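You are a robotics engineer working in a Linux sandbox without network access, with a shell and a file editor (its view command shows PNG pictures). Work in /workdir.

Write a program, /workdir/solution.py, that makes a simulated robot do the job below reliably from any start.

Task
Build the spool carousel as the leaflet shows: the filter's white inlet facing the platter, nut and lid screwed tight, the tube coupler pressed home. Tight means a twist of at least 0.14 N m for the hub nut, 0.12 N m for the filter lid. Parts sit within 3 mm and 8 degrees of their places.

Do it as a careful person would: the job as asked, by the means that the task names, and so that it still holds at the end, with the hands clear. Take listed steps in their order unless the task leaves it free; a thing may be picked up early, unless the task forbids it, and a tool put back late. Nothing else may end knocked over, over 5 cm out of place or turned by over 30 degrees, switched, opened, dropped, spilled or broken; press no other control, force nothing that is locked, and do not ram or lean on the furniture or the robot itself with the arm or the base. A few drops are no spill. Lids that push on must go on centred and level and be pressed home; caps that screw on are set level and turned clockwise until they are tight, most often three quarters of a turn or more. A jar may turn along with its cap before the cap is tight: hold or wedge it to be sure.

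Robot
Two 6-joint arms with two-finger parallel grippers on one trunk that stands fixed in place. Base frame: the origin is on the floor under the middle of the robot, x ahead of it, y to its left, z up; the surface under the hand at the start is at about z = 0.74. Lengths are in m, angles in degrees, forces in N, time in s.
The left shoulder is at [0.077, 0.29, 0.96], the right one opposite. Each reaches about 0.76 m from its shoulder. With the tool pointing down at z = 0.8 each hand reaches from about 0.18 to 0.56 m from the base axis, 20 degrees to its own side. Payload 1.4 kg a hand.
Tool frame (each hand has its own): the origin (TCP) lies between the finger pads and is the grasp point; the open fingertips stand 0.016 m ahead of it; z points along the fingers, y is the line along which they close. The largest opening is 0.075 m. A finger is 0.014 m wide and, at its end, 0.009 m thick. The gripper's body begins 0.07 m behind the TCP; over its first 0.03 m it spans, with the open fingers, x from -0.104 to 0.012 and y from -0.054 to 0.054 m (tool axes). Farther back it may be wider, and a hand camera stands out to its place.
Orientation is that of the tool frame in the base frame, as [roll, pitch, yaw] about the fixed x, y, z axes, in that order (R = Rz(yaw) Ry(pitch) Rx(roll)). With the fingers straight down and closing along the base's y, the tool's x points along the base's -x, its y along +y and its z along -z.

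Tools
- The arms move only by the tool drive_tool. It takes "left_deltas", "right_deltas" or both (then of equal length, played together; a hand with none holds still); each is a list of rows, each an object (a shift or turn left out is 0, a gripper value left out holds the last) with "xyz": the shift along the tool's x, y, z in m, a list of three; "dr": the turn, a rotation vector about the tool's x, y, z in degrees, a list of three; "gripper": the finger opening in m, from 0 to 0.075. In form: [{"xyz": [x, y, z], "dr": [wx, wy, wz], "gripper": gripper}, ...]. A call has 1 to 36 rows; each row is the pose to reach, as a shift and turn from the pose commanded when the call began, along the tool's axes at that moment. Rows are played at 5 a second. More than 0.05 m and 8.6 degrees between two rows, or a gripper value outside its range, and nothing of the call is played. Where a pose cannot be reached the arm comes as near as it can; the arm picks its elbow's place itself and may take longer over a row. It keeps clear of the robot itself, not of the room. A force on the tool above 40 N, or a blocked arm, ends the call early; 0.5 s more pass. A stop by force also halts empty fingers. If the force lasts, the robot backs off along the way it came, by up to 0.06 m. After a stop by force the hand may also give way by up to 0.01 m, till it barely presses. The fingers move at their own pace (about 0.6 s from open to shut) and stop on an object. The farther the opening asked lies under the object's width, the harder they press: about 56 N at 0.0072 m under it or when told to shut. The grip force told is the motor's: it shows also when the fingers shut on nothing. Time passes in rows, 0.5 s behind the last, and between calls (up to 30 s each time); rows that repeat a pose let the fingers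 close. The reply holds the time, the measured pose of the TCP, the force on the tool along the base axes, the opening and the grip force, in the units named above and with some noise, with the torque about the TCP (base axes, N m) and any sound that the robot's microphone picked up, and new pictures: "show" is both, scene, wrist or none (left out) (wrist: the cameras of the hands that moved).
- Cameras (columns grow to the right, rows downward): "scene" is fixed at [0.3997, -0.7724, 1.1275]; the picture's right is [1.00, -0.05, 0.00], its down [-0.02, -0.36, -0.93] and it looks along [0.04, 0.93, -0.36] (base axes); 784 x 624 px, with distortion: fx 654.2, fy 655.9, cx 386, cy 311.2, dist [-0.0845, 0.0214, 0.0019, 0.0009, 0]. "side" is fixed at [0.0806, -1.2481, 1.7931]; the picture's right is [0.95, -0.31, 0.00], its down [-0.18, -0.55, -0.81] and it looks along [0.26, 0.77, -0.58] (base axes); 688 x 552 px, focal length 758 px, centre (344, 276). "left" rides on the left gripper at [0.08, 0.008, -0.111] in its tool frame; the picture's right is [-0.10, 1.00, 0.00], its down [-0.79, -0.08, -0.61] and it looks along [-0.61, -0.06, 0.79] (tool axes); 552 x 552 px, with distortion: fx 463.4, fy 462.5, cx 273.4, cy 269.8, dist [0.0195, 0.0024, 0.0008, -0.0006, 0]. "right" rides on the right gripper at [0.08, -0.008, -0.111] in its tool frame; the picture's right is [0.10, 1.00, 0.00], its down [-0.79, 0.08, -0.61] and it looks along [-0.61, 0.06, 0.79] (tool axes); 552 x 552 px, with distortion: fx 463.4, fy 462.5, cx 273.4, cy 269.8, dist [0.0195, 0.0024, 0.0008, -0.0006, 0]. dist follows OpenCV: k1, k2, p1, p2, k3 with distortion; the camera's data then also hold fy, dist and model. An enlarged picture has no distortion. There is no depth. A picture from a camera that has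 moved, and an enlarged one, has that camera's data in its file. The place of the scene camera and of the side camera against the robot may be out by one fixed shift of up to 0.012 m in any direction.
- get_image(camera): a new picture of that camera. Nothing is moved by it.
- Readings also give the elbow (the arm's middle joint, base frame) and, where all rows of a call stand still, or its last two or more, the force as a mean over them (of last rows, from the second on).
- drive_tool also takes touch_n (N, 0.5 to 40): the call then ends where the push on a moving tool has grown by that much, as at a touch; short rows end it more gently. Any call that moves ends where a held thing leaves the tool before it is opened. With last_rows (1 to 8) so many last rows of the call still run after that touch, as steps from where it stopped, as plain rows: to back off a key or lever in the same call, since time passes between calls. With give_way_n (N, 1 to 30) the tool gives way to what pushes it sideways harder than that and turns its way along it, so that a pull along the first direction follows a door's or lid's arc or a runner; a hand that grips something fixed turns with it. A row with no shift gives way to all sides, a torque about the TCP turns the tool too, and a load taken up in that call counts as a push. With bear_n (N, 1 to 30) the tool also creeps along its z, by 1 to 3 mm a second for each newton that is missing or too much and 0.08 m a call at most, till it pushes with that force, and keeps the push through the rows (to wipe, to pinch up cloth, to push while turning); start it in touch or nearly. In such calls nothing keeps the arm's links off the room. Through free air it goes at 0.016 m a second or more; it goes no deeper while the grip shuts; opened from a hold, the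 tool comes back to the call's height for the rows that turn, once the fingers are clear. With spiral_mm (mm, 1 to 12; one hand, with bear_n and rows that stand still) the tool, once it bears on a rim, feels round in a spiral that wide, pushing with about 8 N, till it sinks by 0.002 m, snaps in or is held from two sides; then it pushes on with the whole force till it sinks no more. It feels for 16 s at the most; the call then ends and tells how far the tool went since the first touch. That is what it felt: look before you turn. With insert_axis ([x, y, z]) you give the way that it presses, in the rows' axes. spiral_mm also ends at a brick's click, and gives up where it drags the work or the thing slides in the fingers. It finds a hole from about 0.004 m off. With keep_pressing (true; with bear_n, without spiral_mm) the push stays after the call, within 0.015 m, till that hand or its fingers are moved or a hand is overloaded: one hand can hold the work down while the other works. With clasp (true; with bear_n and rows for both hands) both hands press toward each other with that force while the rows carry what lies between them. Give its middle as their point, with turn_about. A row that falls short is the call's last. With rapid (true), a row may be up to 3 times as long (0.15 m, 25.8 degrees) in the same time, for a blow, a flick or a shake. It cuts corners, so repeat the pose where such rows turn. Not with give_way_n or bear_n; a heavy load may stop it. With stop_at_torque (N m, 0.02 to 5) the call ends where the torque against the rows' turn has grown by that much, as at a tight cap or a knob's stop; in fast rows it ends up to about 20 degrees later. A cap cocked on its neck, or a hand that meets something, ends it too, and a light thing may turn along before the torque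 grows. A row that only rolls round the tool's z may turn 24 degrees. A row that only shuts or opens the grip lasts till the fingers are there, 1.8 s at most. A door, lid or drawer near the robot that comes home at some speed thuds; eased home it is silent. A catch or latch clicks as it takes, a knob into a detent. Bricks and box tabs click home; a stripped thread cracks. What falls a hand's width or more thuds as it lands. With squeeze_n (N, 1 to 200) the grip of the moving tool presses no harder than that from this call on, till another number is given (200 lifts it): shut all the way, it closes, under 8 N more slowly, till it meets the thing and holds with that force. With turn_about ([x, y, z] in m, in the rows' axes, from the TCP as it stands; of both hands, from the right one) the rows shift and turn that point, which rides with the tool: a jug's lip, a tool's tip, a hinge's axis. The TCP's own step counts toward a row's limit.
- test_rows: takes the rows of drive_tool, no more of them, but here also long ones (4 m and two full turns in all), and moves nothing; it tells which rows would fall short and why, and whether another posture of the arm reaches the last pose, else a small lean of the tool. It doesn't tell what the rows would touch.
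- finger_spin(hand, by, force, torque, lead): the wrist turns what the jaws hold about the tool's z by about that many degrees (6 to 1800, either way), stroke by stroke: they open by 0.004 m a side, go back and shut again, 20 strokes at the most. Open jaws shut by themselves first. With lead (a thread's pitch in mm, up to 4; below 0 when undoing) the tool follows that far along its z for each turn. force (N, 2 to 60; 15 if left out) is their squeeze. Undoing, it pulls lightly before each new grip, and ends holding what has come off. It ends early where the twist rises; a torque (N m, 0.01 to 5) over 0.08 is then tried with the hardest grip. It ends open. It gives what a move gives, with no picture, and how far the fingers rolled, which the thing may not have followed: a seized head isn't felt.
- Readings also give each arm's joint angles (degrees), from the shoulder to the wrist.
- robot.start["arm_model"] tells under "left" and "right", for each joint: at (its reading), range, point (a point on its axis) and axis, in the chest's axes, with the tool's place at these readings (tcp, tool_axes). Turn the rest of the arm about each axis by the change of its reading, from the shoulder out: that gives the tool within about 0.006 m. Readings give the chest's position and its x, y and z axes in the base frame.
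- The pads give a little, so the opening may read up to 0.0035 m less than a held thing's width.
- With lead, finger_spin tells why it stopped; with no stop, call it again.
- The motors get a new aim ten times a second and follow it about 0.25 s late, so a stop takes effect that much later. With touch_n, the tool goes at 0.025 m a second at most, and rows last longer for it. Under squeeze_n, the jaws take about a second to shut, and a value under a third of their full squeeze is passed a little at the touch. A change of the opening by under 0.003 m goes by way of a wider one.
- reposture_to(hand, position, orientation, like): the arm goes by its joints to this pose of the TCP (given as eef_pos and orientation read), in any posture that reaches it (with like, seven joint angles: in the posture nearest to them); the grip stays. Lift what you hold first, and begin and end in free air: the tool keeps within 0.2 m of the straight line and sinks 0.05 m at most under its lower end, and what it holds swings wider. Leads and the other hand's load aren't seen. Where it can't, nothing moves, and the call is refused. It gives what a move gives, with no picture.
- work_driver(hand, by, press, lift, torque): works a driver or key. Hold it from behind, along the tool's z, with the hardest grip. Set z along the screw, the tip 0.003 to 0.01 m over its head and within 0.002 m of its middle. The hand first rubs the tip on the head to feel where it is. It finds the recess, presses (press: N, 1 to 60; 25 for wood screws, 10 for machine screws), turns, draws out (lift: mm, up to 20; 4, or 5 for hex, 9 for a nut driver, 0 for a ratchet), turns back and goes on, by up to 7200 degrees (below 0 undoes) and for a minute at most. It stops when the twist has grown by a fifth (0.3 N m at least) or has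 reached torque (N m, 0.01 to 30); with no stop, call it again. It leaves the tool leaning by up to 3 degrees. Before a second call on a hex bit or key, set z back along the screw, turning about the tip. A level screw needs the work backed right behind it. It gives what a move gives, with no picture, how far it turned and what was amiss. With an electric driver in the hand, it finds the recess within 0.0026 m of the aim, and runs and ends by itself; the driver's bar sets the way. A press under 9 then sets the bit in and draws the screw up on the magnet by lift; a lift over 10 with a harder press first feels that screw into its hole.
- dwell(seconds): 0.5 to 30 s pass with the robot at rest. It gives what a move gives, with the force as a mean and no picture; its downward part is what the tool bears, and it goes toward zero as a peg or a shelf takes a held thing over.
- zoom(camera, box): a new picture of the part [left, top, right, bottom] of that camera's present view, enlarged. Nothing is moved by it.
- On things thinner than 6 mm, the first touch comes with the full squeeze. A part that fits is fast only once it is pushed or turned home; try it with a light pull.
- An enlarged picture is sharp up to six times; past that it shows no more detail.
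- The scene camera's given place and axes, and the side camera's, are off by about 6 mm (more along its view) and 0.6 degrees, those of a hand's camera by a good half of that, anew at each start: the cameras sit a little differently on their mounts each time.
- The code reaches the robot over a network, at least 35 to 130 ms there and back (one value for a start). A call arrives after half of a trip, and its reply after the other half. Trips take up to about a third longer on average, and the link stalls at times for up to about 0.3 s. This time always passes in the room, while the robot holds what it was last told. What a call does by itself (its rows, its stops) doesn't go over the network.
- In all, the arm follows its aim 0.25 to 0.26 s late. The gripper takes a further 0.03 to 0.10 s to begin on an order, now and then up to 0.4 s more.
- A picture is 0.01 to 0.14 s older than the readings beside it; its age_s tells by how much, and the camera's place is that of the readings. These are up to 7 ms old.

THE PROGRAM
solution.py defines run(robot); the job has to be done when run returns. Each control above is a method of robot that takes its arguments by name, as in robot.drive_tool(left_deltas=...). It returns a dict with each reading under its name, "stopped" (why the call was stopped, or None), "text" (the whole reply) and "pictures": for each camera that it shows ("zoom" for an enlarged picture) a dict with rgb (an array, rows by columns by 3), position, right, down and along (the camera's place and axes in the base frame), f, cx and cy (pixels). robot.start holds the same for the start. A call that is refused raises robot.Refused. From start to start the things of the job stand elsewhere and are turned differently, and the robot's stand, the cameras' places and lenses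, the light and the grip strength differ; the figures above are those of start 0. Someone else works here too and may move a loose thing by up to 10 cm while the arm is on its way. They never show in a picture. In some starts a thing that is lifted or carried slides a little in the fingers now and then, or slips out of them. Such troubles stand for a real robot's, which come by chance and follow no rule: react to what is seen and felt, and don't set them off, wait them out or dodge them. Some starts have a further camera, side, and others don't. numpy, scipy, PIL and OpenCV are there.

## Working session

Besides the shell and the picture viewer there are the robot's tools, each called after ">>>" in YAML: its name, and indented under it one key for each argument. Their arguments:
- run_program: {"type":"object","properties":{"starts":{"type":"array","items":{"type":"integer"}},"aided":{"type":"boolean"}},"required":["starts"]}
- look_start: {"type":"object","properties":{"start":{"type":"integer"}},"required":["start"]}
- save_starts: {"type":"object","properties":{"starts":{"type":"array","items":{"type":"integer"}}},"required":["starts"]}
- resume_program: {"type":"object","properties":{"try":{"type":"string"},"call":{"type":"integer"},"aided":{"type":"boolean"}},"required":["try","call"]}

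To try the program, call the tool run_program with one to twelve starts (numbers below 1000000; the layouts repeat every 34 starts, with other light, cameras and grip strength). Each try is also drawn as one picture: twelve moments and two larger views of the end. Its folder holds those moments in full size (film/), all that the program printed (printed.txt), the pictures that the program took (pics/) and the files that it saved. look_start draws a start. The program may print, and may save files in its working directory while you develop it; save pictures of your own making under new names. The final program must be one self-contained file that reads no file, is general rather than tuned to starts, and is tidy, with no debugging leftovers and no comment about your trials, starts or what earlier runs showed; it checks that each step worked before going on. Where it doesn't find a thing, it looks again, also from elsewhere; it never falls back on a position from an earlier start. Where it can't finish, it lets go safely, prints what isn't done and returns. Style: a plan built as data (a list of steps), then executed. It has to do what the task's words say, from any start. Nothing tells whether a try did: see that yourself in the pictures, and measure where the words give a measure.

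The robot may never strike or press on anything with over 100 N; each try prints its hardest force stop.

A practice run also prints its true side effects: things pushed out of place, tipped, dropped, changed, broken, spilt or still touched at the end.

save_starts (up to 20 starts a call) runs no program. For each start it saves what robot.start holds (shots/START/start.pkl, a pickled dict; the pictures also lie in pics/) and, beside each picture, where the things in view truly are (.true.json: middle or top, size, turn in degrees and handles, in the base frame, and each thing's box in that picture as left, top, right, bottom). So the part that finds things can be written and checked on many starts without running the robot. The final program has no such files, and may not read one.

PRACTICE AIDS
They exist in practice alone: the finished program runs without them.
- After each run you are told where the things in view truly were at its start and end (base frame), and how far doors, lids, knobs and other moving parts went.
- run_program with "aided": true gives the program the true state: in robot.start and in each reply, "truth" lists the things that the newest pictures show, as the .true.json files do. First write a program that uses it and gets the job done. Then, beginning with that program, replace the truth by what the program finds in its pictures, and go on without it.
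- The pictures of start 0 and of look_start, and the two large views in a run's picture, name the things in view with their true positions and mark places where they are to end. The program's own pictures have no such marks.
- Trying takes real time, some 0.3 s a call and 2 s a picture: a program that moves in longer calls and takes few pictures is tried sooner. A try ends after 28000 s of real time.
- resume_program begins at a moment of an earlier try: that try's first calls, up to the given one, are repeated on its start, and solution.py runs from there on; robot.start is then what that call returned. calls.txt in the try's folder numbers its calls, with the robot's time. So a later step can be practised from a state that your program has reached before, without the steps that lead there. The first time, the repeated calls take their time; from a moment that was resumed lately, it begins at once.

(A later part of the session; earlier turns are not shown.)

```bash
cd /workdir; cat src/a_geometry.py src/b_solids.py src/c_parts.py
```

```text
"""Builds the spool carousel with two soft arms that are guided by their hand cameras.

The arms first calibrate themselves on the carousel's base plate and survey the table. Then the
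steps of PLAN are carried out in order: each part is found, picked up, measured in the fingers,
lined up with its place, put there and checked in a fresh picture.

Lengths are in metres and angles in radians unless a name or a docstring says otherwise.
"""
from collections import Counter
from contextlib import suppress
from dataclasses import dataclass, replace
from itertools import combinations, product

import cv2
import numpy as np
from scipy.spatial import ConvexHull
from scipy.spatial.transform import Rotation

MM = 1e-3
DEG = np.pi / 180
TABLE = 0.74
UP = np.array([0.0, 0.0, 1.0])


class Trouble(Exception):
    """Something did not go as it should; the step may be tried again."""


# ---------------------------------------------------------------------------------------------
# Poses
# ---------------------------------------------------------------------------------------------

def rot(vector):
    """Rotation matrix of a rotation vector."""
    return cv2.Rodrigues(np.array(vector, float))[0]


def rotvec(R):
    return Rotation.from_matrix(R[:3, :3]).as_rotvec()


def pose(R=None, p=(0, 0, 0)):
    T = np.eye(4)
    if R is not None:
        T[:3, :3] = R
    T[:3, 3] = p
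    return T


def inv(T):
    return pose(T[:3, :3].T, -T[:3, :3].T @ T[:3, 3])


def apply(T, points):
    return np.asarray(points, float) @ T[:3, :3].T + T[:3, 3]


def unit(v):
    return v / (np.sqrt(np.einsum('...i,...i', v, v))[..., None] + 1e-12)


def spin(angle):
    return pose(rot(UP * angle))


def shifted(T, shift):
    return pose(T[:3, :3], T[:3, 3] + shift)


def raised(T, height):
    return shifted(T, UP * height)


def nudged(T, step):
    """T shifted by step[:3] and turned about its own origin by step[3:], both along outer axes."""
    return pose(rot(step[3:]) @ T[:3, :3], T[:3, 3] + step[:3])


def difference(T, origin):
    """The step that nudges `origin` into T."""
    return np.r_[T[:3, 3] - origin[:3, 3], rotvec(T[:3, :3] @ origin[:3, :3].T)]


def heading(T):
    return np.arctan2(T[1, 0] - T[0, 1], T[0, 0] + T[1, 1])


def on_table(T):
    """A pose laid flat on the table."""
    return pose(p=[*T[:2, 3], TABLE]) @ spin(heading(T))


def bearing(vector):
    return np.arctan2(vector[1], vector[0])


def wrap(angle, period=2 * np.pi):
    return (angle + period / 2) % period - period / 2


def angle_between(a, b):
    return np.arccos(np.clip(unit(a) @ unit(b), -1, 1))


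def swing(a, b):
    """The smallest rotation that turns direction a into direction b."""
    return rot(unit(np.cross(a, b)) * angle_between(a, b))


def apart(A, B):
    """Distance between two poses, seen from above."""
    return np.linalg.norm(A[:2, 3] - B[:2, 3])


def tool_pose(point, yaw, pitch):
    """Fingers down, closing level; a positive pitch points them towards `yaw`, away from the camera."""
    return pose(rot(UP * yaw) @ rot([0, -pitch, 0]) @ np.diag([-1.0, 1.0, -1.0]), point)


# ---------------------------------------------------------------------------------------------
# Kinematics
# ---------------------------------------------------------------------------------------------

LIMITS = np.array([[-148, 173], [-88, 118], [2, 175], [-88, 88], [2, 178], [-118, 118]]) * DEG


class Chain:
    """The six joints of one arm; `side` is 1 for the left arm and -1 for the right one.

    `stand` and `hand` are the steps by which the shoulder and the hand sit off their nominal places.
    """

    def __init__(self, side, stand=(0.0,) * 6, hand=(0.0,) * 6):
        self.side = side
        self.shoulder = np.array([0.06, 0.3 * side, 0.96])
        self.stand = nudged(pose(p=self.shoulder), stand) @ pose(p=-self.shoulder)
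        self.hand = nudged(np.eye(4), hand)
        self.points = self.shoulder + np.array([
            [0, 0, -0.0409], [0.02, 0, 0], [0.02, 0, 0.264], [-0.04, 0, 0.509],
            [-0.0795, 0, 0.583], [-0.04, -0.0353 * side, 0.583]])
        self.axes = np.array([[0, 0, -side], [0, 1, 0], [0, 1, 0], [0, 1, 0], [-side, 0, 0], [0, 1, 0]], float)
        self.tool = pose([[1, 0, 0], [0, 0, -side], [0, side, 0]], self.shoulder + [0.004, -0.1663 * side, 0.583])

    def frames(self, q):
        """The tool's pose, and a point and the direction of each joint's axis."""
        T, points, axes = self.stand, [], []
        for point, axis, angle in zip(self.points, self.axes, q):
            points.append(apply(T, point))
            axes.append(T[:3, :3] @ axis)
            R = rot(axis * angle)
            T = T @ pose(R, point - R @ point)
        return T @ self.tool @ self.hand, np.array(points), np.array(axes)

    def forward(self, q):
        return self.frames(q)[0]

    def jacobian(self, q, point):
        _, points, axes = self.frames(q)
        return np.r_[np.cross(axes, point - points).T, axes.T]

    def gravity(self, q):
        """Rough torque of the arm's own weight on each joint."""
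        T, points, axes = self.frames(q)
        centres = np.array([points[0], (points[1] + points[2]) / 2, (points[2] + points[3]) / 2,
                            points[4], points[5], apply(T, [-0.044, 0, -0.08])])
        weights = np.outer([0, 1.4, 1.0, 0.45, 0.35, 0.7], -9.81 * UP)
        return np.array([axes[j] @ np.cross(centres[j:] - points[j], weights[j:]).sum(0) for j in range(6)])

    def inverse(self, T):
        """Joint angles for one tool pose or for an array of them; NaN where it is out of reach."""
        T = inv(self.stand) @ T @ inv(self.hand)
        R = T[..., :3, :3]
        wrist = T[..., :3, 3] - R @ [0.044, 0, 0.1663] - self.shoulder
        azimuth = np.arctan2(wrist[..., 1], wrist[..., 0])
        c, s = np.cos(azimuth)[..., None], np.sin(azimuth)[..., None]
        out, across, up = c * R[..., 0, :] + s * R[..., 1, :], c * R[..., 1, :] - s * R[..., 0, :], R[..., 2, :]
        q5 = np.arccos(np.clip(-self.side * across[..., 2], -1, 1))
        slope = np.arctan2(out[..., 2], up[..., 2])
        u = np.hypot(wrist[..., 0], wrist[..., 1]) - 0.02 - 0.074 * np.sin(slope)
        w = wrist[..., 2] - 0.074 * np.cos(slope)
        upper, fore, crank = 0.264, np.hypot(0.06, 0.245), np.arctan2(0.06, 0.245)
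        cosine = (u * u + w * w - upper ** 2 - fore ** 2) / (2 * upper * fore)
        bend = np.arccos(np.where(abs(cosine) <= 1, cosine, np.nan))
        q2 = np.arctan2(u, w) - np.arctan2(fore * np.sin(bend), upper + fore * np.cos(bend))
        x_out = np.cos(slope) * out[..., 0] - np.sin(slope) * up[..., 0]
        x_up = np.sin(slope) * out[..., 0] + np.cos(slope) * up[..., 0]
        q6 = np.arctan2(-self.side * np.sin(q5) * across[..., 0] - np.cos(q5) * x_up, x_out)
        return np.stack([-self.side * azimuth, q2, bend + crank, wrap(slope - q2 - bend - crank), q5, q6], -1)

    @staticmethod
    def room(q):
        """How far the joints are from their limits and from a straight elbow."""
        margin = np.minimum(q - LIMITS[:, 0], LIMITS[:, 1] - q).min(-1)
        return np.nan_to_num(np.minimum(margin, q[..., 2] - 31 * DEG), nan=-1.0)


# ---------------------------------------------------------------------------------------------
# Solids. They are given in mm. Each tells its edges as seen from an eye (points, directions and
# weights), a sample of its surface, and which rays it blocks.
# ---------------------------------------------------------------------------------------------

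def seen_edges(points, tangents, normals_a, normals_b, eye, flat=0.4):
    """Keeps the edges that face the eye: outlines count in full, and creases less, unless their cosine is over `flat`."""
    front_a, front_b = (((eye - points) * n).sum(1) > 0 for n in (normals_a, normals_b))
    crease = np.where((normals_a * normals_b).sum(1) < flat, 0.4, 0.0)
    weights = np.where(front_a != front_b, 1.0, crease * front_a)
    keep = weights > 0
    return points[keep], tangents[keep], weights[keep]


def polar(radius, angle, height):
    return np.stack(np.broadcast_arrays(radius * np.cos(angle), radius * np.sin(angle), height), -1)


class Turned:
    """A body of revolution. Its (radius, height) profile runs out along the bottom and back on top."""

    GRID, STATIONS = 0.1 * MM, np.linspace(0.02, 0.98, 24)

    def __init__(self, colour, profile, frame=None, lobes=(0, 0.0)):
        self.colour, self.frame = colour, np.eye(4) if frame is None else frame
        self.profile = np.array(profile, float) * MM
        self.lobes, self.notch = lobes[0], lobes[1] * MM
        self.steps = np.roll(self.profile, -1, 0) - self.profile
        self.normals = unit(self.steps[:, ::-1] * [1, -1])
        self.radius, self.low, self.high = self.profile[:, 0].max(), self.profile[:, 1].min(), self.profile[:, 1].max()
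        cells = np.round((self.profile - [0, self.low]) / self.GRID).astype(np.int32)
        section = cv2.fillPoly(np.zeros(cells.max(0)[::-1] + 3, np.uint8), [cells + [0, 1]], 1)
        self.section = cv2.erode(section, np.ones((3, 3), np.uint8)) > 0
        self.rims = [np.vstack(c) for c in zip(*(self.rim(i) for i, p in enumerate(self.profile) if p[0] > 0))]

    def cut(self, radius, angle):
        """How deep the notches between the lobes go."""
        return (radius > self.radius - 2 * MM) * self.notch * (1 - abs(np.cos(self.lobes * angle / 2)))

    def rim(self, i):
        radius, height = self.profile[i]
        count = 4 * self.lobes if self.cut(radius, 0.1) else int(np.clip(radius / MM * 4, 16, 90))
        angle = (np.arange(count) + 0.5) * 2 * np.pi / count
        points, ahead = (polar(radius - self.cut(radius, a), a, height) for a in (angle, angle + 1e-3))
        facing = np.arctan2(*(ahead - points).T[1::-1]) - np.pi / 2
        return (points, unit(ahead - points), *(polar(n[0], facing, n[1]) for n in self.normals[[i - 1, i]]))

    def edges(self, eye):
        found = [seen_edges(*self.rims, eye)]
        for start, step, normal in zip(self.profile, self.steps, self.normals):
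            if normal[0] > 0.5 and step[1] > 2.5 * MM and not self.lobes:
                touch = (start[0] + step[0] * (eye[2] - start[1]) / step[1]) / (np.hypot(*eye[:2]) + 1e-9)
                count = int(np.clip(step[1] / (1.5 * MM), 3, 16))
                radius, height = (start + np.outer((np.arange(count) + 0.5) / count, step)).T
                for side in (-1, 1) if abs(touch) < 1 else ():
                    points = polar(radius, np.arctan2(eye[1], eye[0]) + side * np.arccos(touch), height)
                    found.append((points, np.tile(unit(points[1] - points[0]), (count, 1)), np.ones(count)))
        return [np.concatenate(c) for c in zip(*found)]

    def surface(self, count, rng):
        areas = np.linalg.norm(self.steps, axis=1) * (self.profile[:, 0] + self.steps[:, 0] / 2) * 2 * np.pi
        i, angle = rng.choice(len(areas), count, p=areas / areas.sum()), rng.uniform(0, 2 * np.pi, count)
        radius, height = (self.profile[i] + self.steps[i] * rng.uniform(0.15, 0.85, (count, 1))).T
        return (polar(radius - self.cut(radius, angle), angle, height),
                polar(self.normals[i, 0], angle, self.normals[i, 1]), areas.sum())

    def corners(self):
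        return self.rims[0]

    def blocks(self, starts, eye):
        rays = unit(eye - starts) + 1e-9
        slab = np.sort(([self.low, self.high] - starts[:, 2:]) / rays[:, 2:], 1)
        flat = (rays[:, :2] ** 2).sum(1)
        middle = -(starts[:, :2] * rays[:, :2]).sum(1) / flat
        half = np.sqrt(np.maximum(middle ** 2 - ((starts[:, :2] ** 2).sum(1) - self.radius ** 2) / flat, 0))
        enter = np.maximum(np.maximum(slab[:, 0], middle - half), 0.5 * MM)
        leave = np.minimum(slab[:, 1], middle + half)
        hit = leave > enter
        along = enter[hit, None] + (leave - enter)[hit, None] * self.STATIONS
        x, y, z = starts[hit].T[..., None] + along * rays[hit].T[..., None]
        radius = np.sqrt(x * x + y * y)
        radius += self.cut(radius, np.arctan2(y, x)) if self.lobes else 0
        column = np.minimum(np.round(radius / self.GRID).astype(int), self.section.shape[1] - 1)
        hit[hit] = self.section[np.round((z - self.low) / self.GRID).astype(int) + 1, column].any(1)
        return hit


class Ball(Turned):
    """A sphere that rests on its origin."""

    def __init__(self, colour, radius):
        angle = np.linspace(0, np.pi, 13)
        super().__init__(colour, np.c_[radius * np.sin(angle).round(6), radius * (1 - np.cos(angle))])

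    def edges(self, eye):
        sight = eye - UP * self.radius
        near = self.radius / np.linalg.norm(sight)
        angle, R = np.arange(40) * 2 * np.pi / 40, swing(UP, sight)
        points = polar(np.sqrt(1 - near ** 2), angle, near) @ R.T * self.radius + UP * self.radius
        return points, polar(1.0, angle + np.pi / 2, 0.0) @ R.T, np.ones(40)


class Convex:
    """The convex hull of some points."""

    def __init__(self, colour, points, frame=None, flat=0.4):
        self.colour, self.frame, self.flat = colour, np.eye(4) if frame is None else frame, flat
        self.points = np.array(points, float) * MM
        hull = ConvexHull(self.points)
        self.faces, self.normals = self.points[hull.simplices], hull.equations[:, :3]
        self.planes = np.unique(hull.equations.round(6), axis=0)
        found = []
        for i, k in np.ndindex(hull.neighbors.shape):
            j = hull.neighbors[i, k]
            a, b = np.delete(self.faces[i], k, 0)
            length = np.linalg.norm(b - a)
            if i < j and self.normals[i] @ self.normals[j] < 0.9999 and length > 2.5 * MM:
                count = int(min(2.4 * np.sqrt(length / MM), 30))
                found.append([a + np.outer((np.arange(count) + 1) / (count + 1), b - a)]
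                             + [np.tile(v, (count, 1)) for v in (unit(b - a), self.normals[i], self.normals[j])])
        self.rims = [np.vstack(c) for c in zip(*found)]

    def edges(self, eye):
        return seen_edges(*self.rims, eye, self.flat)

    def surface(self, count, rng):
        a, b, c = self.faces.transpose(1, 0, 2)
        areas = np.linalg.norm(np.cross(b - a, c - a), axis=1) / 2
        i = rng.choice(len(areas), count, p=areas / areas.sum())
        return (self.faces[i] * rng.dirichlet([2, 2, 2], count)[..., None]).sum(1), self.normals[i], areas.sum()

    def corners(self):
        return self.points

    def blocks(self, starts, eye):
        rate = unit(eye - starts) @ self.planes[:, :3].T + 1e-12
        cross = -(starts @ self.planes[:, :3].T + self.planes[:, 3] + 0.1 * MM) / rate
        return np.where(rate < 0, cross, 0.5 * MM).max(1) < np.where(rate > 0, cross, np.inf).min(1)


def tube(colour, inner, outer, low, high, frame=None):
    return Turned(colour, [(inner, low), (outer, low), (outer, high), (inner, high)], frame)


def disc(colour, inner, outer, height, chamfer, lobes=(0, 0.0)):
    rim = [(outer - chamfer, 0), (outer, chamfer), (outer, height - chamfer), (outer - chamfer, height)]
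    return Turned(colour, [(inner, 0), *rim, (inner, height)], lobes=lobes)


def block(colour, xs, ys, zs, frame=None):
    return Convex(colour, [(x, y, z) for x in xs for y in ys for z in zs], frame)


def plate(colour, xs, ys, zs, chamfer):
    levels = ((zs[0], chamfer), (zs[0] + chamfer, 0), (zs[1] - chamfer, 0), (zs[1], chamfer))
    return Convex(colour, [(x - np.sign(x) * inset, y - np.sign(y) * inset, z) for x in xs for y in ys for z, inset in levels])


def prism(colour, sides, levels, flat=0.4):
    """A regular prism; `levels` lists (half width across the flats, height)."""
    angle = (np.arange(sides) + 0.5) * 2 * np.pi / sides
    return Convex(colour, np.vstack([polar(w / np.cos(np.pi / sides), angle, float(z)) for w, z in levels]), flat=flat)


class Shape:
    """Several solids in one frame.

    `period` is the turn about z after which it looks the same (0: any); `turns` sample a period that repeats.
    """

    def __init__(self, solids, period=0.0):
        self.solids, self.period = solids, period
        rng = np.random.default_rng(0)
        samples = [s.surface(400, rng) for s in solids]
        self.area = sum(area for _, _, area in samples)
        kept = [(apply(s.frame, p[:n]), normals[:n] @ s.frame[:3, :3].T, np.full(n, s.colour))
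                for s, (p, normals, area) in zip(solids, samples) for n in [int(400 * area / self.area)]]
        self.dots, self.normals, self.colours = (np.concatenate(c) for c in zip(*kept))
        corners = [apply(s.frame, s.corners()) for s in solids]
        self.corners, self.inverses = np.vstack(corners), [inv(s.frame) for s in solids]
        self.centres = np.array([(c.min(0) + c.max(0)) / 2 for c in corners])
        self.sizes = np.array([np.linalg.norm(c - m, axis=1).max() + 0.1 * MM for c, m in zip(corners, self.centres)])
        self.radius, self.height = np.hypot(*self.corners.T[:2]).max(), self.corners[:, 2].max()
        self.middle, self.size = UP * self.height / 2, np.hypot(self.radius, self.height / 2)
        count = max(int(period * self.radius / (3 * MM)) | 1, 5) if 0 < period < np.pi else 1
        self.turns = (np.arange(count) - count // 2) * period / count

    def blocks(self, points, eye):
        rays, centres = unit(points - eye), self.centres - eye
        near = (centres ** 2).sum(1)[:, None] - (centres @ rays.T) ** 2 < self.sizes[:, None] ** 2
        hit = np.zeros(len(points), bool)
        for i in np.flatnonzero(near.any(1)):
            test, into = near[i] & ~hit, self.inverses[i]
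            hit[test] = self.solids[i].blocks(apply(into, points[test]), apply(into, eye))
        return hit

    def edges(self, eye):
        found = []
        for solid, into in zip(self.solids, self.inverses):
            points, tangents, weights = solid.edges(apply(into, eye))
            found.append((apply(solid.frame, points), tangents @ solid.frame[:3, :3].T, weights))
        points, tangents, weights = (np.concatenate(c) for c in zip(*found))
        free = ~self.blocks(points, eye)
        return points[free], tangents[free], weights[free]

    def skin(self, eye):
        """The surface samples that the eye sees, and their colours; steel has none of its own."""
        facing = ((unit(eye - self.dots) * self.normals).sum(1) > 0.2) & (self.colours != 'steel')
        seen = facing & ~self.blocks(self.dots, eye)
        return self.dots[seen], self.colours[seen]


# ---------------------------------------------------------------------------------------------
# The kit. Each part has its origin in the middle of its underside; the base has it under the axle.
# ---------------------------------------------------------------------------------------------

def at(x=0.0, y=0.0, z=0.0, turn=0.0):
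    """A pose given in mm and degrees."""
    return pose(rot(UP * turn * DEG), np.array([x, y, z]) * MM)


def make_base():
    wall = [(x, side * x, z) for x, z in ((6.2, 6), (10.2, 6), (10.2, 26), (7.2, 26), (6.2, 25)) for side in (-1, 1)]
    return Shape([plate('dark', (-71.9, 139.9), (-71.9, 71.9), (1.8, 6), 0.8), tube('steel', 36, 48, 6, 6.05),
                  Turned('steel', [(0, 6), (3.87, 6), (3.87, 65.6), (2.9, 67), (0, 67)])]
                 + [Convex('orange', wall, at(120, turn=a)) for a in range(0, 360, 90)], 2 * np.pi)


def make_cage():
    solids = [tube('yellow', 4.4, 12, 0, 17.2)]
    for turn in range(0, 360, 60):
        pocket = at(turn=turn) @ at(42)
        solids += [tube('yellow', 9.95, 13.5, 0, 6.1, pocket), block('yellow', (11, 29.5), (-3, 3), (0, 4.5), at(turn=turn)),
                   block('yellow', (12.5, 29.5), (-3, 3), (0, 4.5), pocket @ at(turn=120))]
    return Shape(solids, 60 * DEG)


def make_housing():
    cup = [(0, 14.6), (15.4, 14.6), (16, 15.2), (16, 32.2), (13.45, 32.2), (13.45, 37.8), (10.55, 37.8), (10.55, 18), (0, 18)]
    inlet = [(0, 15.5), (4, 15.5), (4, 21.2), (4.9, 24.2), (0, 24.2)]
    return Shape([prism('orange', 4, [(10.2, 0), (10.2, 14.6)]), Turned('orange', cup),
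                  Turned('pale', inlet, pose(rot([0, -np.pi / 2, 0]), UP * 24.3 * MM))], 2 * np.pi)


def make_tray():
    pin = [(0, 6), (6.5, 6), (6.5, 16), (3.5, 16), (3.5, 21), (0, 21)]
    return Shape([block('pale', (-140, 140), (-50, 50), (2, 6)), block('pale', (-10, 10), (-10, 10), (6, 18), at(0, 27.5)),
                  tube('pale', 3.2, 6.8, 6, 15, at(55, 27.5))]
                 + [Turned('pale', pin, at(x, 27.5)) for x in (-115, -60)]
                 + [tube('pale', 6.5, 9.5, 6, 9, at(x, -27.3)) for x in range(-115, 116, 46)], 2 * np.pi)


def make_leaflet():
    """The leaning sheet, known by the teal disc in its lower corner."""
    sheet = pose(rot([0, -61.7 * DEG, 0]), np.array([-21.7, 0, 3.4]) * MM)
    return Shape([block('pale', (0, 297), (-85, 334), (-3, 0), sheet), block('dark', (11, 79.7), (-65.3, 34.9), (0, 0.05), sheet),
                  tube('teal', 12, 29.5, 0.05, 0.1, sheet @ at(45.8))], 2 * np.pi)


SHAPES = {
    'base': make_base(), 'cage': make_cage(), 'housing': make_housing(), 'tray': make_tray(), 'leaflet': make_leaflet(),
    'ball': Shape([Ball('steel', 9.5)]),
    'platter': Shape([disc('teal', 4.6, 65, 4, 0.8), tube('dark', 52, 60, 4, 4.3),
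                      Turned('teal', [(4.6, 4), (17, 4), (17, 25.3), (16.3, 26), (11.4, 26), (11.4, 19), (4.6, 19)])]),
    'adapter': Shape([Turned('pale', [(17.45, 0), (25.75, 0), (25.75, 11.7), (21.65, 21.8), (17.45, 21.8)])]),
    'bearing': Shape([disc('steel', 4.05, 11, 7, 0.55), tube('red', 6, 9.42, 7, 7.03)]),
    'washer': Shape([disc('yellow', 4.6, 9.95, 2, 0.45)]),
    'nut': Shape([disc('green', 4.4, 14.2, 12, 0.3, lobes=(10, 1.75))], 36 * DEG),
    'post': Shape([prism('blue', 4, [(5, 0), (6.03, 1), (6.03, 79), (5, 80)], flat=0.8)], 90 * DEG),
    'felt': Shape([disc('pink', 0, 10, 19.2, 0.95)]),
    'lid': Shape([disc('dark', 3.2, 17.6, 12.7, 0.45, lobes=(18, 0.88))], 20 * DEG),
    'coupler': Shape([Turned('yellow', [(0, 0), (2, 0), (2.95, 1.2), (2.95, 6), (0, 6)]), prism('yellow', 6, [(6, 6), (6, 17)]),
                      tube('blue', 0, 5.03, 17, 20), tube('pale', 0, 2, 20, 46)], 60 * DEG),
}
POST_IN_HOLDER = Shape([prism('blue', 4, [(6.03, 11.2), (6.03, 79), (5, 80)], flat=0.8)], 90 * DEG)
TRAY_SEATS = {'bearing': at(-115, 27.5, 16), 'washer': at(-60, 27.5, 16), 'post': at(0, 27.5, 6)}


def lying(radius, roll=0.0):
    """The pose of a part that has fallen on its side."""
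    return at(z=radius) @ pose(rot([0, np.pi / 2, 0])) @ at(turn=roll)


@dataclass(frozen=True)
class Spot:
    """How a grey part shows from above: a disc, at some height, that is brighter (sign 1) or darker than a ring."""
    height: float
    disc: float
    ring: float
    sign: int
    least: float


@dataclass(frozen=True)
class Kind:
    """How to find and hold a part.

    cue: the colour or the Spot that gives it away; rests: the poses in which it may lie;
    width, tips and slack: where the fingers take it, as its width, their ends' height and how much higher these may be, in mm;
    sides: the yaws, in degrees, from which the hand may take it; squeeze: how hard it is held, in N.
    """
    cue: object
    rests: tuple = (at(),)
    width: float = 0.0
    tips: float = 0.0
    slack: float = 4.0
    sides: tuple = tuple(range(0, 360, 10))
    squeeze: float = 25

    @property
    def opening(self):
        """How far the fingers are open, in m, as they come down on it."""
        return (self.width + 11) * MM


KINDS = {
    'leaflet': Kind('teal'),
    'platter': Kind('teal', width=34, tips=10),
    'cage': Kind('yellow', width=24, tips=8),
    'post': Kind('blue', (at(z=6), lying(6)), width=12, tips=58, sides=(0, 90, 180, 270)),
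    'bearing': Kind('red', (at(z=16), at()), width=22, tips=2.5, slack=2),
    'washer': Kind('yellow', (at(z=16), at()), width=20, tips=-4, slack=3),
    'tray': Kind('pale'),
    'housing': Kind('orange', (at(), lying(16, 90), lying(16, 0), lying(16, -90)), width=32, tips=16,
                    sides=tuple(yaw % 360 for side in (0, 180) for yaw in range(side - 40, side + 41, 10))),
    'nut': Kind('green', width=27.5, tips=3),
    'felt': Kind('pink', (at(), lying(10)), width=20, tips=10),
    'coupler': Kind('blue', (at(), lying(6)), width=12, tips=9.5, sides=tuple(range(30, 360, 60)), squeeze=40),
    'adapter': Kind(Spot(22, 13, 19.5, -1, 10), width=51.5, tips=3),
    'lid': Kind(Spot(8, 14, 27, -1, 20), width=35, tips=3),
    'ball': Kind(Spot(13, 2.5, 8, 1, 12), width=19, tips=4.5, slack=3),
}
```

```bash
cd /workdir; cat src/d_vision.py
```

```text
# ---------------------------------------------------------------------------------------------
# Pictures
# ---------------------------------------------------------------------------------------------

GREY = 170
HUES = {'red': (350, 372), 'orange': (12, 33), 'yellow': (33, 62), 'green': (85, 145),
        'teal': (150, 190), 'blue': (198, 238), 'pink': (315, 350)}


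def hidden(points, eye, models):
    """Which points are hidden from an eye by any of some (shape, pose) pairs."""
    hit = np.zeros(len(points), bool)
    for shape, T in models:
        if not hit.all():
            hit[~hit] = shape.blocks((points[~hit] - T[:3, 3]) @ T[:3, :3], (eye - T[:3, 3]) @ T[:3, :3])
    return hit


class View:
    """A picture, its lens, the camera's pose, and the (shape, pose) pairs that hide things in it."""

    def __init__(self, picture, place=None, blockers=(), white=(1, 1, 1)):
        self.rgb, self.blockers = np.asarray(picture['rgb']), list(blockers)
        self.focus = np.array([picture['f'], picture.get('fy', picture['f'])], float)
        self.centre = np.array([picture['cx'], picture['cy']], float)
        self.matrix = np.r_[np.c_[np.diag(self.focus), self.centre], [UP]]
        self.lens = np.array(picture.get('dist', np.zeros(5)), float)
        u, _, v = np.linalg.svd(np.array([picture['right'], picture['down'], picture['along']]).T)
        self.told = pose(u @ v, picture['position'])
        self.place = self.told if place is None else place
        self.image = 22 * np.sqrt(cv2.GaussianBlur((self.rgb / np.array(white)).astype(np.float32), (0, 0), 0.6))
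        self.size = np.array(self.rgb.shape[1::-1])
        self.enlarged, self.masks, self.fields = not self.lens.any(), {}, {}
        self.allowed = np.ones(self.rgb.shape[:2], np.float32)

    @property
    def balanced(self):
        return np.square(self.image / 22)

    @property
    def eye(self):
        return self.place[:3, 3]

    def project(self, points):
        local = (points - self.eye) @ self.place[:3, :3]
        x, y = (local[..., k] / np.maximum(local[..., 2], 1e-3) for k in (0, 1))
        k1, k2, p1, p2, k3 = self.lens
        r2 = np.minimum(x * x + y * y, 2.0)
        gain = 1 + r2 * (k1 + r2 * (k2 + r2 * k3))
        bent = [x * gain + 2 * p1 * x * y + p2 * (r2 + 2 * x * x), y * gain + p1 * (r2 + 2 * y * y) + 2 * p2 * x * y]
        return np.stack(bent, -1) * self.focus + self.centre

    def ray(self, pixel):
        x, y = cv2.undistortPoints(np.array([[pixel]], float), self.matrix, self.lens)[0, 0]
        return self.place[:3, :3] @ [x, y, 1]

    def on_level(self, pixel, height):
        ray = self.ray(pixel)
        return self.eye + ray * (height - self.eye[2]) / min(ray[2], -1e-3)

    def pixel_size(self, point):
        return max((point - self.eye) @ self.place[:3, 2], 0.01) / self.focus[0]

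    def shows(self, points, others=(), border=3):
        """Which points lie in the picture and are not hidden."""
        pixels = self.project(points)
        seen = ((pixels > border) & (pixels < self.size - 1 - border)).all(1)
        seen[seen] = ~hidden(points[seen], self.eye, self.blockers + list(others))
        return seen

    def mask(self, colour):
        """The pixels of a colour; 'dark' and 'pale' are the greys below and above the table's."""
        if not self.masks:
            hue, saturation, value = cv2.split(cv2.cvtColor(self.balanced, cv2.COLOR_RGB2HSV))
            grey = (saturation < 0.36) | (value < 30)
            level = max(np.percentile(value[grey], 75), 0.7 * GREY) if grey.any() else GREY
            coloured = (saturation > 0.3) & (value > 30)
            self.masks = {name: ((hue - low) % 360 < high - low) & coloured for name, (low, high) in HUES.items()}
            self.masks.update(dark=(grey & (value < 0.62 * level)), pale=grey & (value > 0.4 * level), steel=grey,
                              table=grey & (value > 0.62 * level), vivid=(saturation > 0.5) & (value > 70), black=value < 45)
        return self.masks[colour]

    def confine(self, shape):
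        """From now on only those edges count that lie beside one of a shape's colours, or in deep shadow."""
        own, black, vivid = (cv2.dilate(np.any([self.mask(c) for c in colours], 0).astype(np.float32), np.ones((7, 7)))
                             for colours in ([solid.colour for solid in shape.solids], ['black'], ['vivid']))
        self.allowed, self.fields = np.maximum(own, black - vivid), {}

    def share(self, colour, points, others=()):
        """The share of those points that the picture shows which have some colour."""
        u, v = self.project(points[self.shows(points, others)]).round().astype(int).T
        return self.mask(colour)[v, u].sum() / (len(u) + 1)

    def sample(self, image, pixels):
        pixels = pixels.astype(np.float32)
        return cv2.remap(image, pixels[..., 0], pixels[..., 1], cv2.INTER_LINEAR, borderMode=cv2.BORDER_REPLICATE)

    def slopes(self, shrink):
        """The direction of the edge at each pixel of the shrunken picture, as a vector with twice its angle."""
        if shrink not in self.fields:
            blur, faint = (0.6, 8) if self.enlarged else (0.8, 25)
            small, allowed = (cv2.resize(image, None, fx=1 / shrink, fy=1 / shrink, interpolation=cv2.INTER_AREA)
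                              for image in (self.image, self.allowed))
            dx, dy = (cv2.Sobel(cv2.GaussianBlur(small, (0, 0), blur), -1, *d) / 8 for d in ((1, 0), (0, 1)))
            turned = np.stack([(dx * dx - dy * dy).mean(2), (2 * dx * dy).mean(2)])
            self.fields[shrink] = np.pad(allowed * turned / (np.hypot(*turned) + faint), ((0, 0), (40, 42), (40, 42)))
        return self.fields[shrink]

    def steps(self, pixels, normals, reach):
        """Offsets and strengths of the three sharpest steps along each normal."""
        along = np.arange(-reach - 1, reach + 1.01, 0.5)
        line = pixels[:, None] + normals[:, None] * along[:, None]
        aside = normals[:, None, ::-1] * [1.5, -1.5]
        profile = sum(self.sample(self.image, line + k * aside) for k in (-1, 0, 1)) / 3
        slope = np.linalg.norm(profile[:, 2:] - profile[:, :-2], axis=2) / 3 ** 0.5
        before, here, after = slope[:, :-2], slope[:, 1:-1], slope[:, 2:]
        peaks = np.where((here > before) & (here >= after), here, 0) * self.sample(self.allowed, line[:, 2:-2])
        offsets = along[2:-2] + 0.25 * (before - after) / np.minimum(before - 2 * here + after, -1e-6)
        best = np.argsort(-peaks, 1)[:, :3]
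        return np.take_along_axis(offsets, best, 1), np.take_along_axis(peaks, best, 1)


def outline(view, shape, T, others=()):
    """The visible edges of a shape, in its own frame."""
    points, tangents, weights = shape.edges(apply(inv(T), view.eye))
    seen = view.shows(apply(T, points), others)
    return points[seen], tangents[seen], weights[seen]


def edge_pixels(view, T, points, tangents):
    pixels = view.project(apply(T, points))
    return pixels, unit(view.project(apply(T, points + 1e-4 * tangents)) - pixels)[:, ::-1] * [1, -1]


def colour_share(view, shape, T, others=()):
    """The share of a shape's visible surface that has the right colour in the picture."""
    dots, colours = shape.skin(apply(inv(T), view.eye))
    dots = apply(T, dots)
    seen = view.shows(dots, others)
    (u, v), colours = view.project(dots[seen]).round().astype(int).T, colours[seen]
    return sum(view.mask(c)[v, u][colours == c].sum() for c in set(colours)) / (len(u) + 1)


def slides(view, shape, T, reach, others=(), count=1):
    """Slides a shape level by up to `reach`. Gives the (pose, score) of the places where its edges fit best."""
    points, tangents, weights = outline(view, shape, T, others)
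    if len(points) < 12:
        return [(T, 0.0)]
    middle = apply(T, shape.middle)
    size = view.pixel_size(middle)
    cell = max(reach / 25, 0.3 * MM) if view.enlarged else max(reach / 14, 0.5 * MM)
    shrink = int(max(1, round(min(cell, shape.radius / 8) / size)))
    span = int(np.clip(reach / size / shrink, 2, 40))
    slopes = view.slopes(shrink)
    every = 1 + len(points) // 200
    pixels, normals = edge_pixels(view, T, points[::every], tangents[::every])
    cells = ((pixels + 0.5) / shrink).astype(int) + 40 - span
    windows = np.lib.stride_tricks.sliding_window_view(slopes, (2 * span + 1,) * 2, (1, 2))[:, cells[:, 1], cells[:, 0]]
    doubled = np.stack([normals[:, 0] ** 2 - normals[:, 1] ** 2, 2 * normals.prod(1)]) * weights[::every]
    scores = np.einsum('cn,cnij->ij', doubled, windows) / (weights[::every].sum() + 6)
    peaks, found = np.argwhere(scores == cv2.dilate(scores, np.ones((3, 3), np.uint8))), []
    for row, column in peaks[np.argsort(-scores[tuple(peaks.T)])[:count]]:
        ray = view.ray(view.project(middle) + (np.array([column, row]) - span) * shrink)
        level = ray[2] < -0.3 * np.linalg.norm(ray)
        depth = (middle[2] - view.eye[2]) / ray[2] if level else size * view.focus[0]
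        found.append((shifted(T, view.eye + ray * depth - middle), scores[row, column]))
    return found


def slide(view, shape, T, reach, others=()):
    return slides(view, shape, T, reach, others)[0]


@dataclass
class Fit:
    """A pose found in pictures, with the information behind it and the share of its edges that were found."""
    pose: np.ndarray
    info: np.ndarray
    share: float
    seen: float


def fit_edges(views, shape, T, spread, start=2 * MM, others=(), prior=None):
    """Fits a shape's edges to pictures. `spread` is how far the pose may lie from `prior` (T if left out)."""
    prior = T if prior is None else prior
    stiffness = np.diag(1.0 / np.square(spread)) if np.ndim(spread) == 1 else np.linalg.inv(spread)
    for turn, scale in enumerate((1, 0.7, 0.5, 0.35, 0.2, 0.1, 0.05, 0, 0)):
        if turn % 3 == 0:
            outlines = [outline(view, shape, T, others) for view in views]
        info, pull, found, seen = np.zeros((6, 6)), np.zeros(6), 0.0, 0.0
        for view, (points, tangents, weights) in zip(views, outlines):
            if len(points) < 6:
                continue
            size = view.pixel_size(apply(T, shape.middle))
            width = max(start * scale / size, 0.9, 0.2 * MM / size)
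            pixels, normals = edge_pixels(view, T, points, tangents)
            offsets, strengths = view.steps(pixels, normals, np.ceil(2 * width))
            merit = np.where(strengths > 2, np.minimum(strengths, 15), 0) * np.exp(-0.5 * (offsets / width) ** 2)
            best = np.arange(len(points)), merit.argmax(1)
            miss, trust = offsets[best], np.clip((strengths[best] - 2) / 5, 0, 1)
            world = apply(T, points)
            local = apply(inv(view.place), world)
            across = np.c_[normals, -(normals * local[:, :2]).sum(1) / local[:, 2]] * view.focus[0] / local[:, 2:]
            across = across @ view.place[:3, :3].T
            J = np.c_[across, np.cross(world - T[:3, 3], across)]
            weight = weights * trust / (1 + (miss / (0.45 * width)) ** 2) ** 2 * min(1, 50 / weights.sum())
            weight = weight / (0.35 * width) ** 2
            info += J.T @ (J * weight[:, None])
            pull += J.T @ (weight * miss)
            found += (weights * trust * (abs(miss) < 0.8 * width)).sum()
            seen += weights.sum()
        T = nudged(T, np.linalg.solve(info + stiffness, pull + stiffness @ difference(prior, T)))
    return Fit(T, info, found / (seen + 1e-9), seen)


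def best_fit(view, shape, tried, spread, others=(), prior=None):
    """Fits a shape from the most promising of some (pose, score) pairs, and then from the best at other places."""
    fits, starts = [], []
    for T, _ in sorted(tried, key=lambda pair: -pair[1]):
        if len(starts) < 3 or min(np.linalg.norm(T[:3, 3] - start[:3, 3]) for start in starts) > 2 * MM:
            starts.append(T)
            fits.append(fit_edges([view], shape, T, spread, 1.5 * MM, others, prior))
        if fits[-1].share > 0.88 or len(fits) == 9:
            break
    return max(fits, key=lambda fit: fit.share)


def best_turn(view, shape, fit, spread, others, widest=180):
    """Improves on the fit of a nearly round shape by turning it either way; only a few of its edges tell which is right."""
    tried = [slide(view, shape, fit.pose @ spin(turn * DEG), 0, others) for turn in range(-widest, widest, 3)]
    turned = best_fit(view, shape, tried, spread, others)
    return turned if turned.share > fit.share + 0.03 + 0.02 * min(abs(heading(inv(fit.pose) @ turned.pose)), 1.5) else fit


def fit_rod(view, shape, T, shifts, spread, others, pull=0.008):
    """Fits a long shape that may be shifted from T in several ways. Its sides match almost anywhere, so the fit
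    must also have its colour end at its foot; and it loses `pull` for each mm that it strays."""
    def merit(fit):
        points, tangents, _ = outline(view, shape, fit.pose, others)
        foot = points[(abs(tangents[:, 2]) < 0.1) & (points[:, 2] < shape.corners[:, 2].min() + 2 * MM)]
        within, beyond = (view.share(shape.solids[0].colour, apply(fit.pose, foot + UP * d * MM)) for d in (1.5, -1.5))
        step = difference(fit.pose, T)
        return fit.share + (within - beyond) / 4 - pull * np.linalg.norm(step[:3]) / MM - 0.02 * np.linalg.norm(step[3:5]) / DEG

    guesses = [slide(view, shape, shifted(T, shift), 0.0015, others)[0] for shift in shifts]
    return max((fit_edges([view], shape, guess, spread, 1.3 * MM, others, T) for guess in guesses), key=merit)
```

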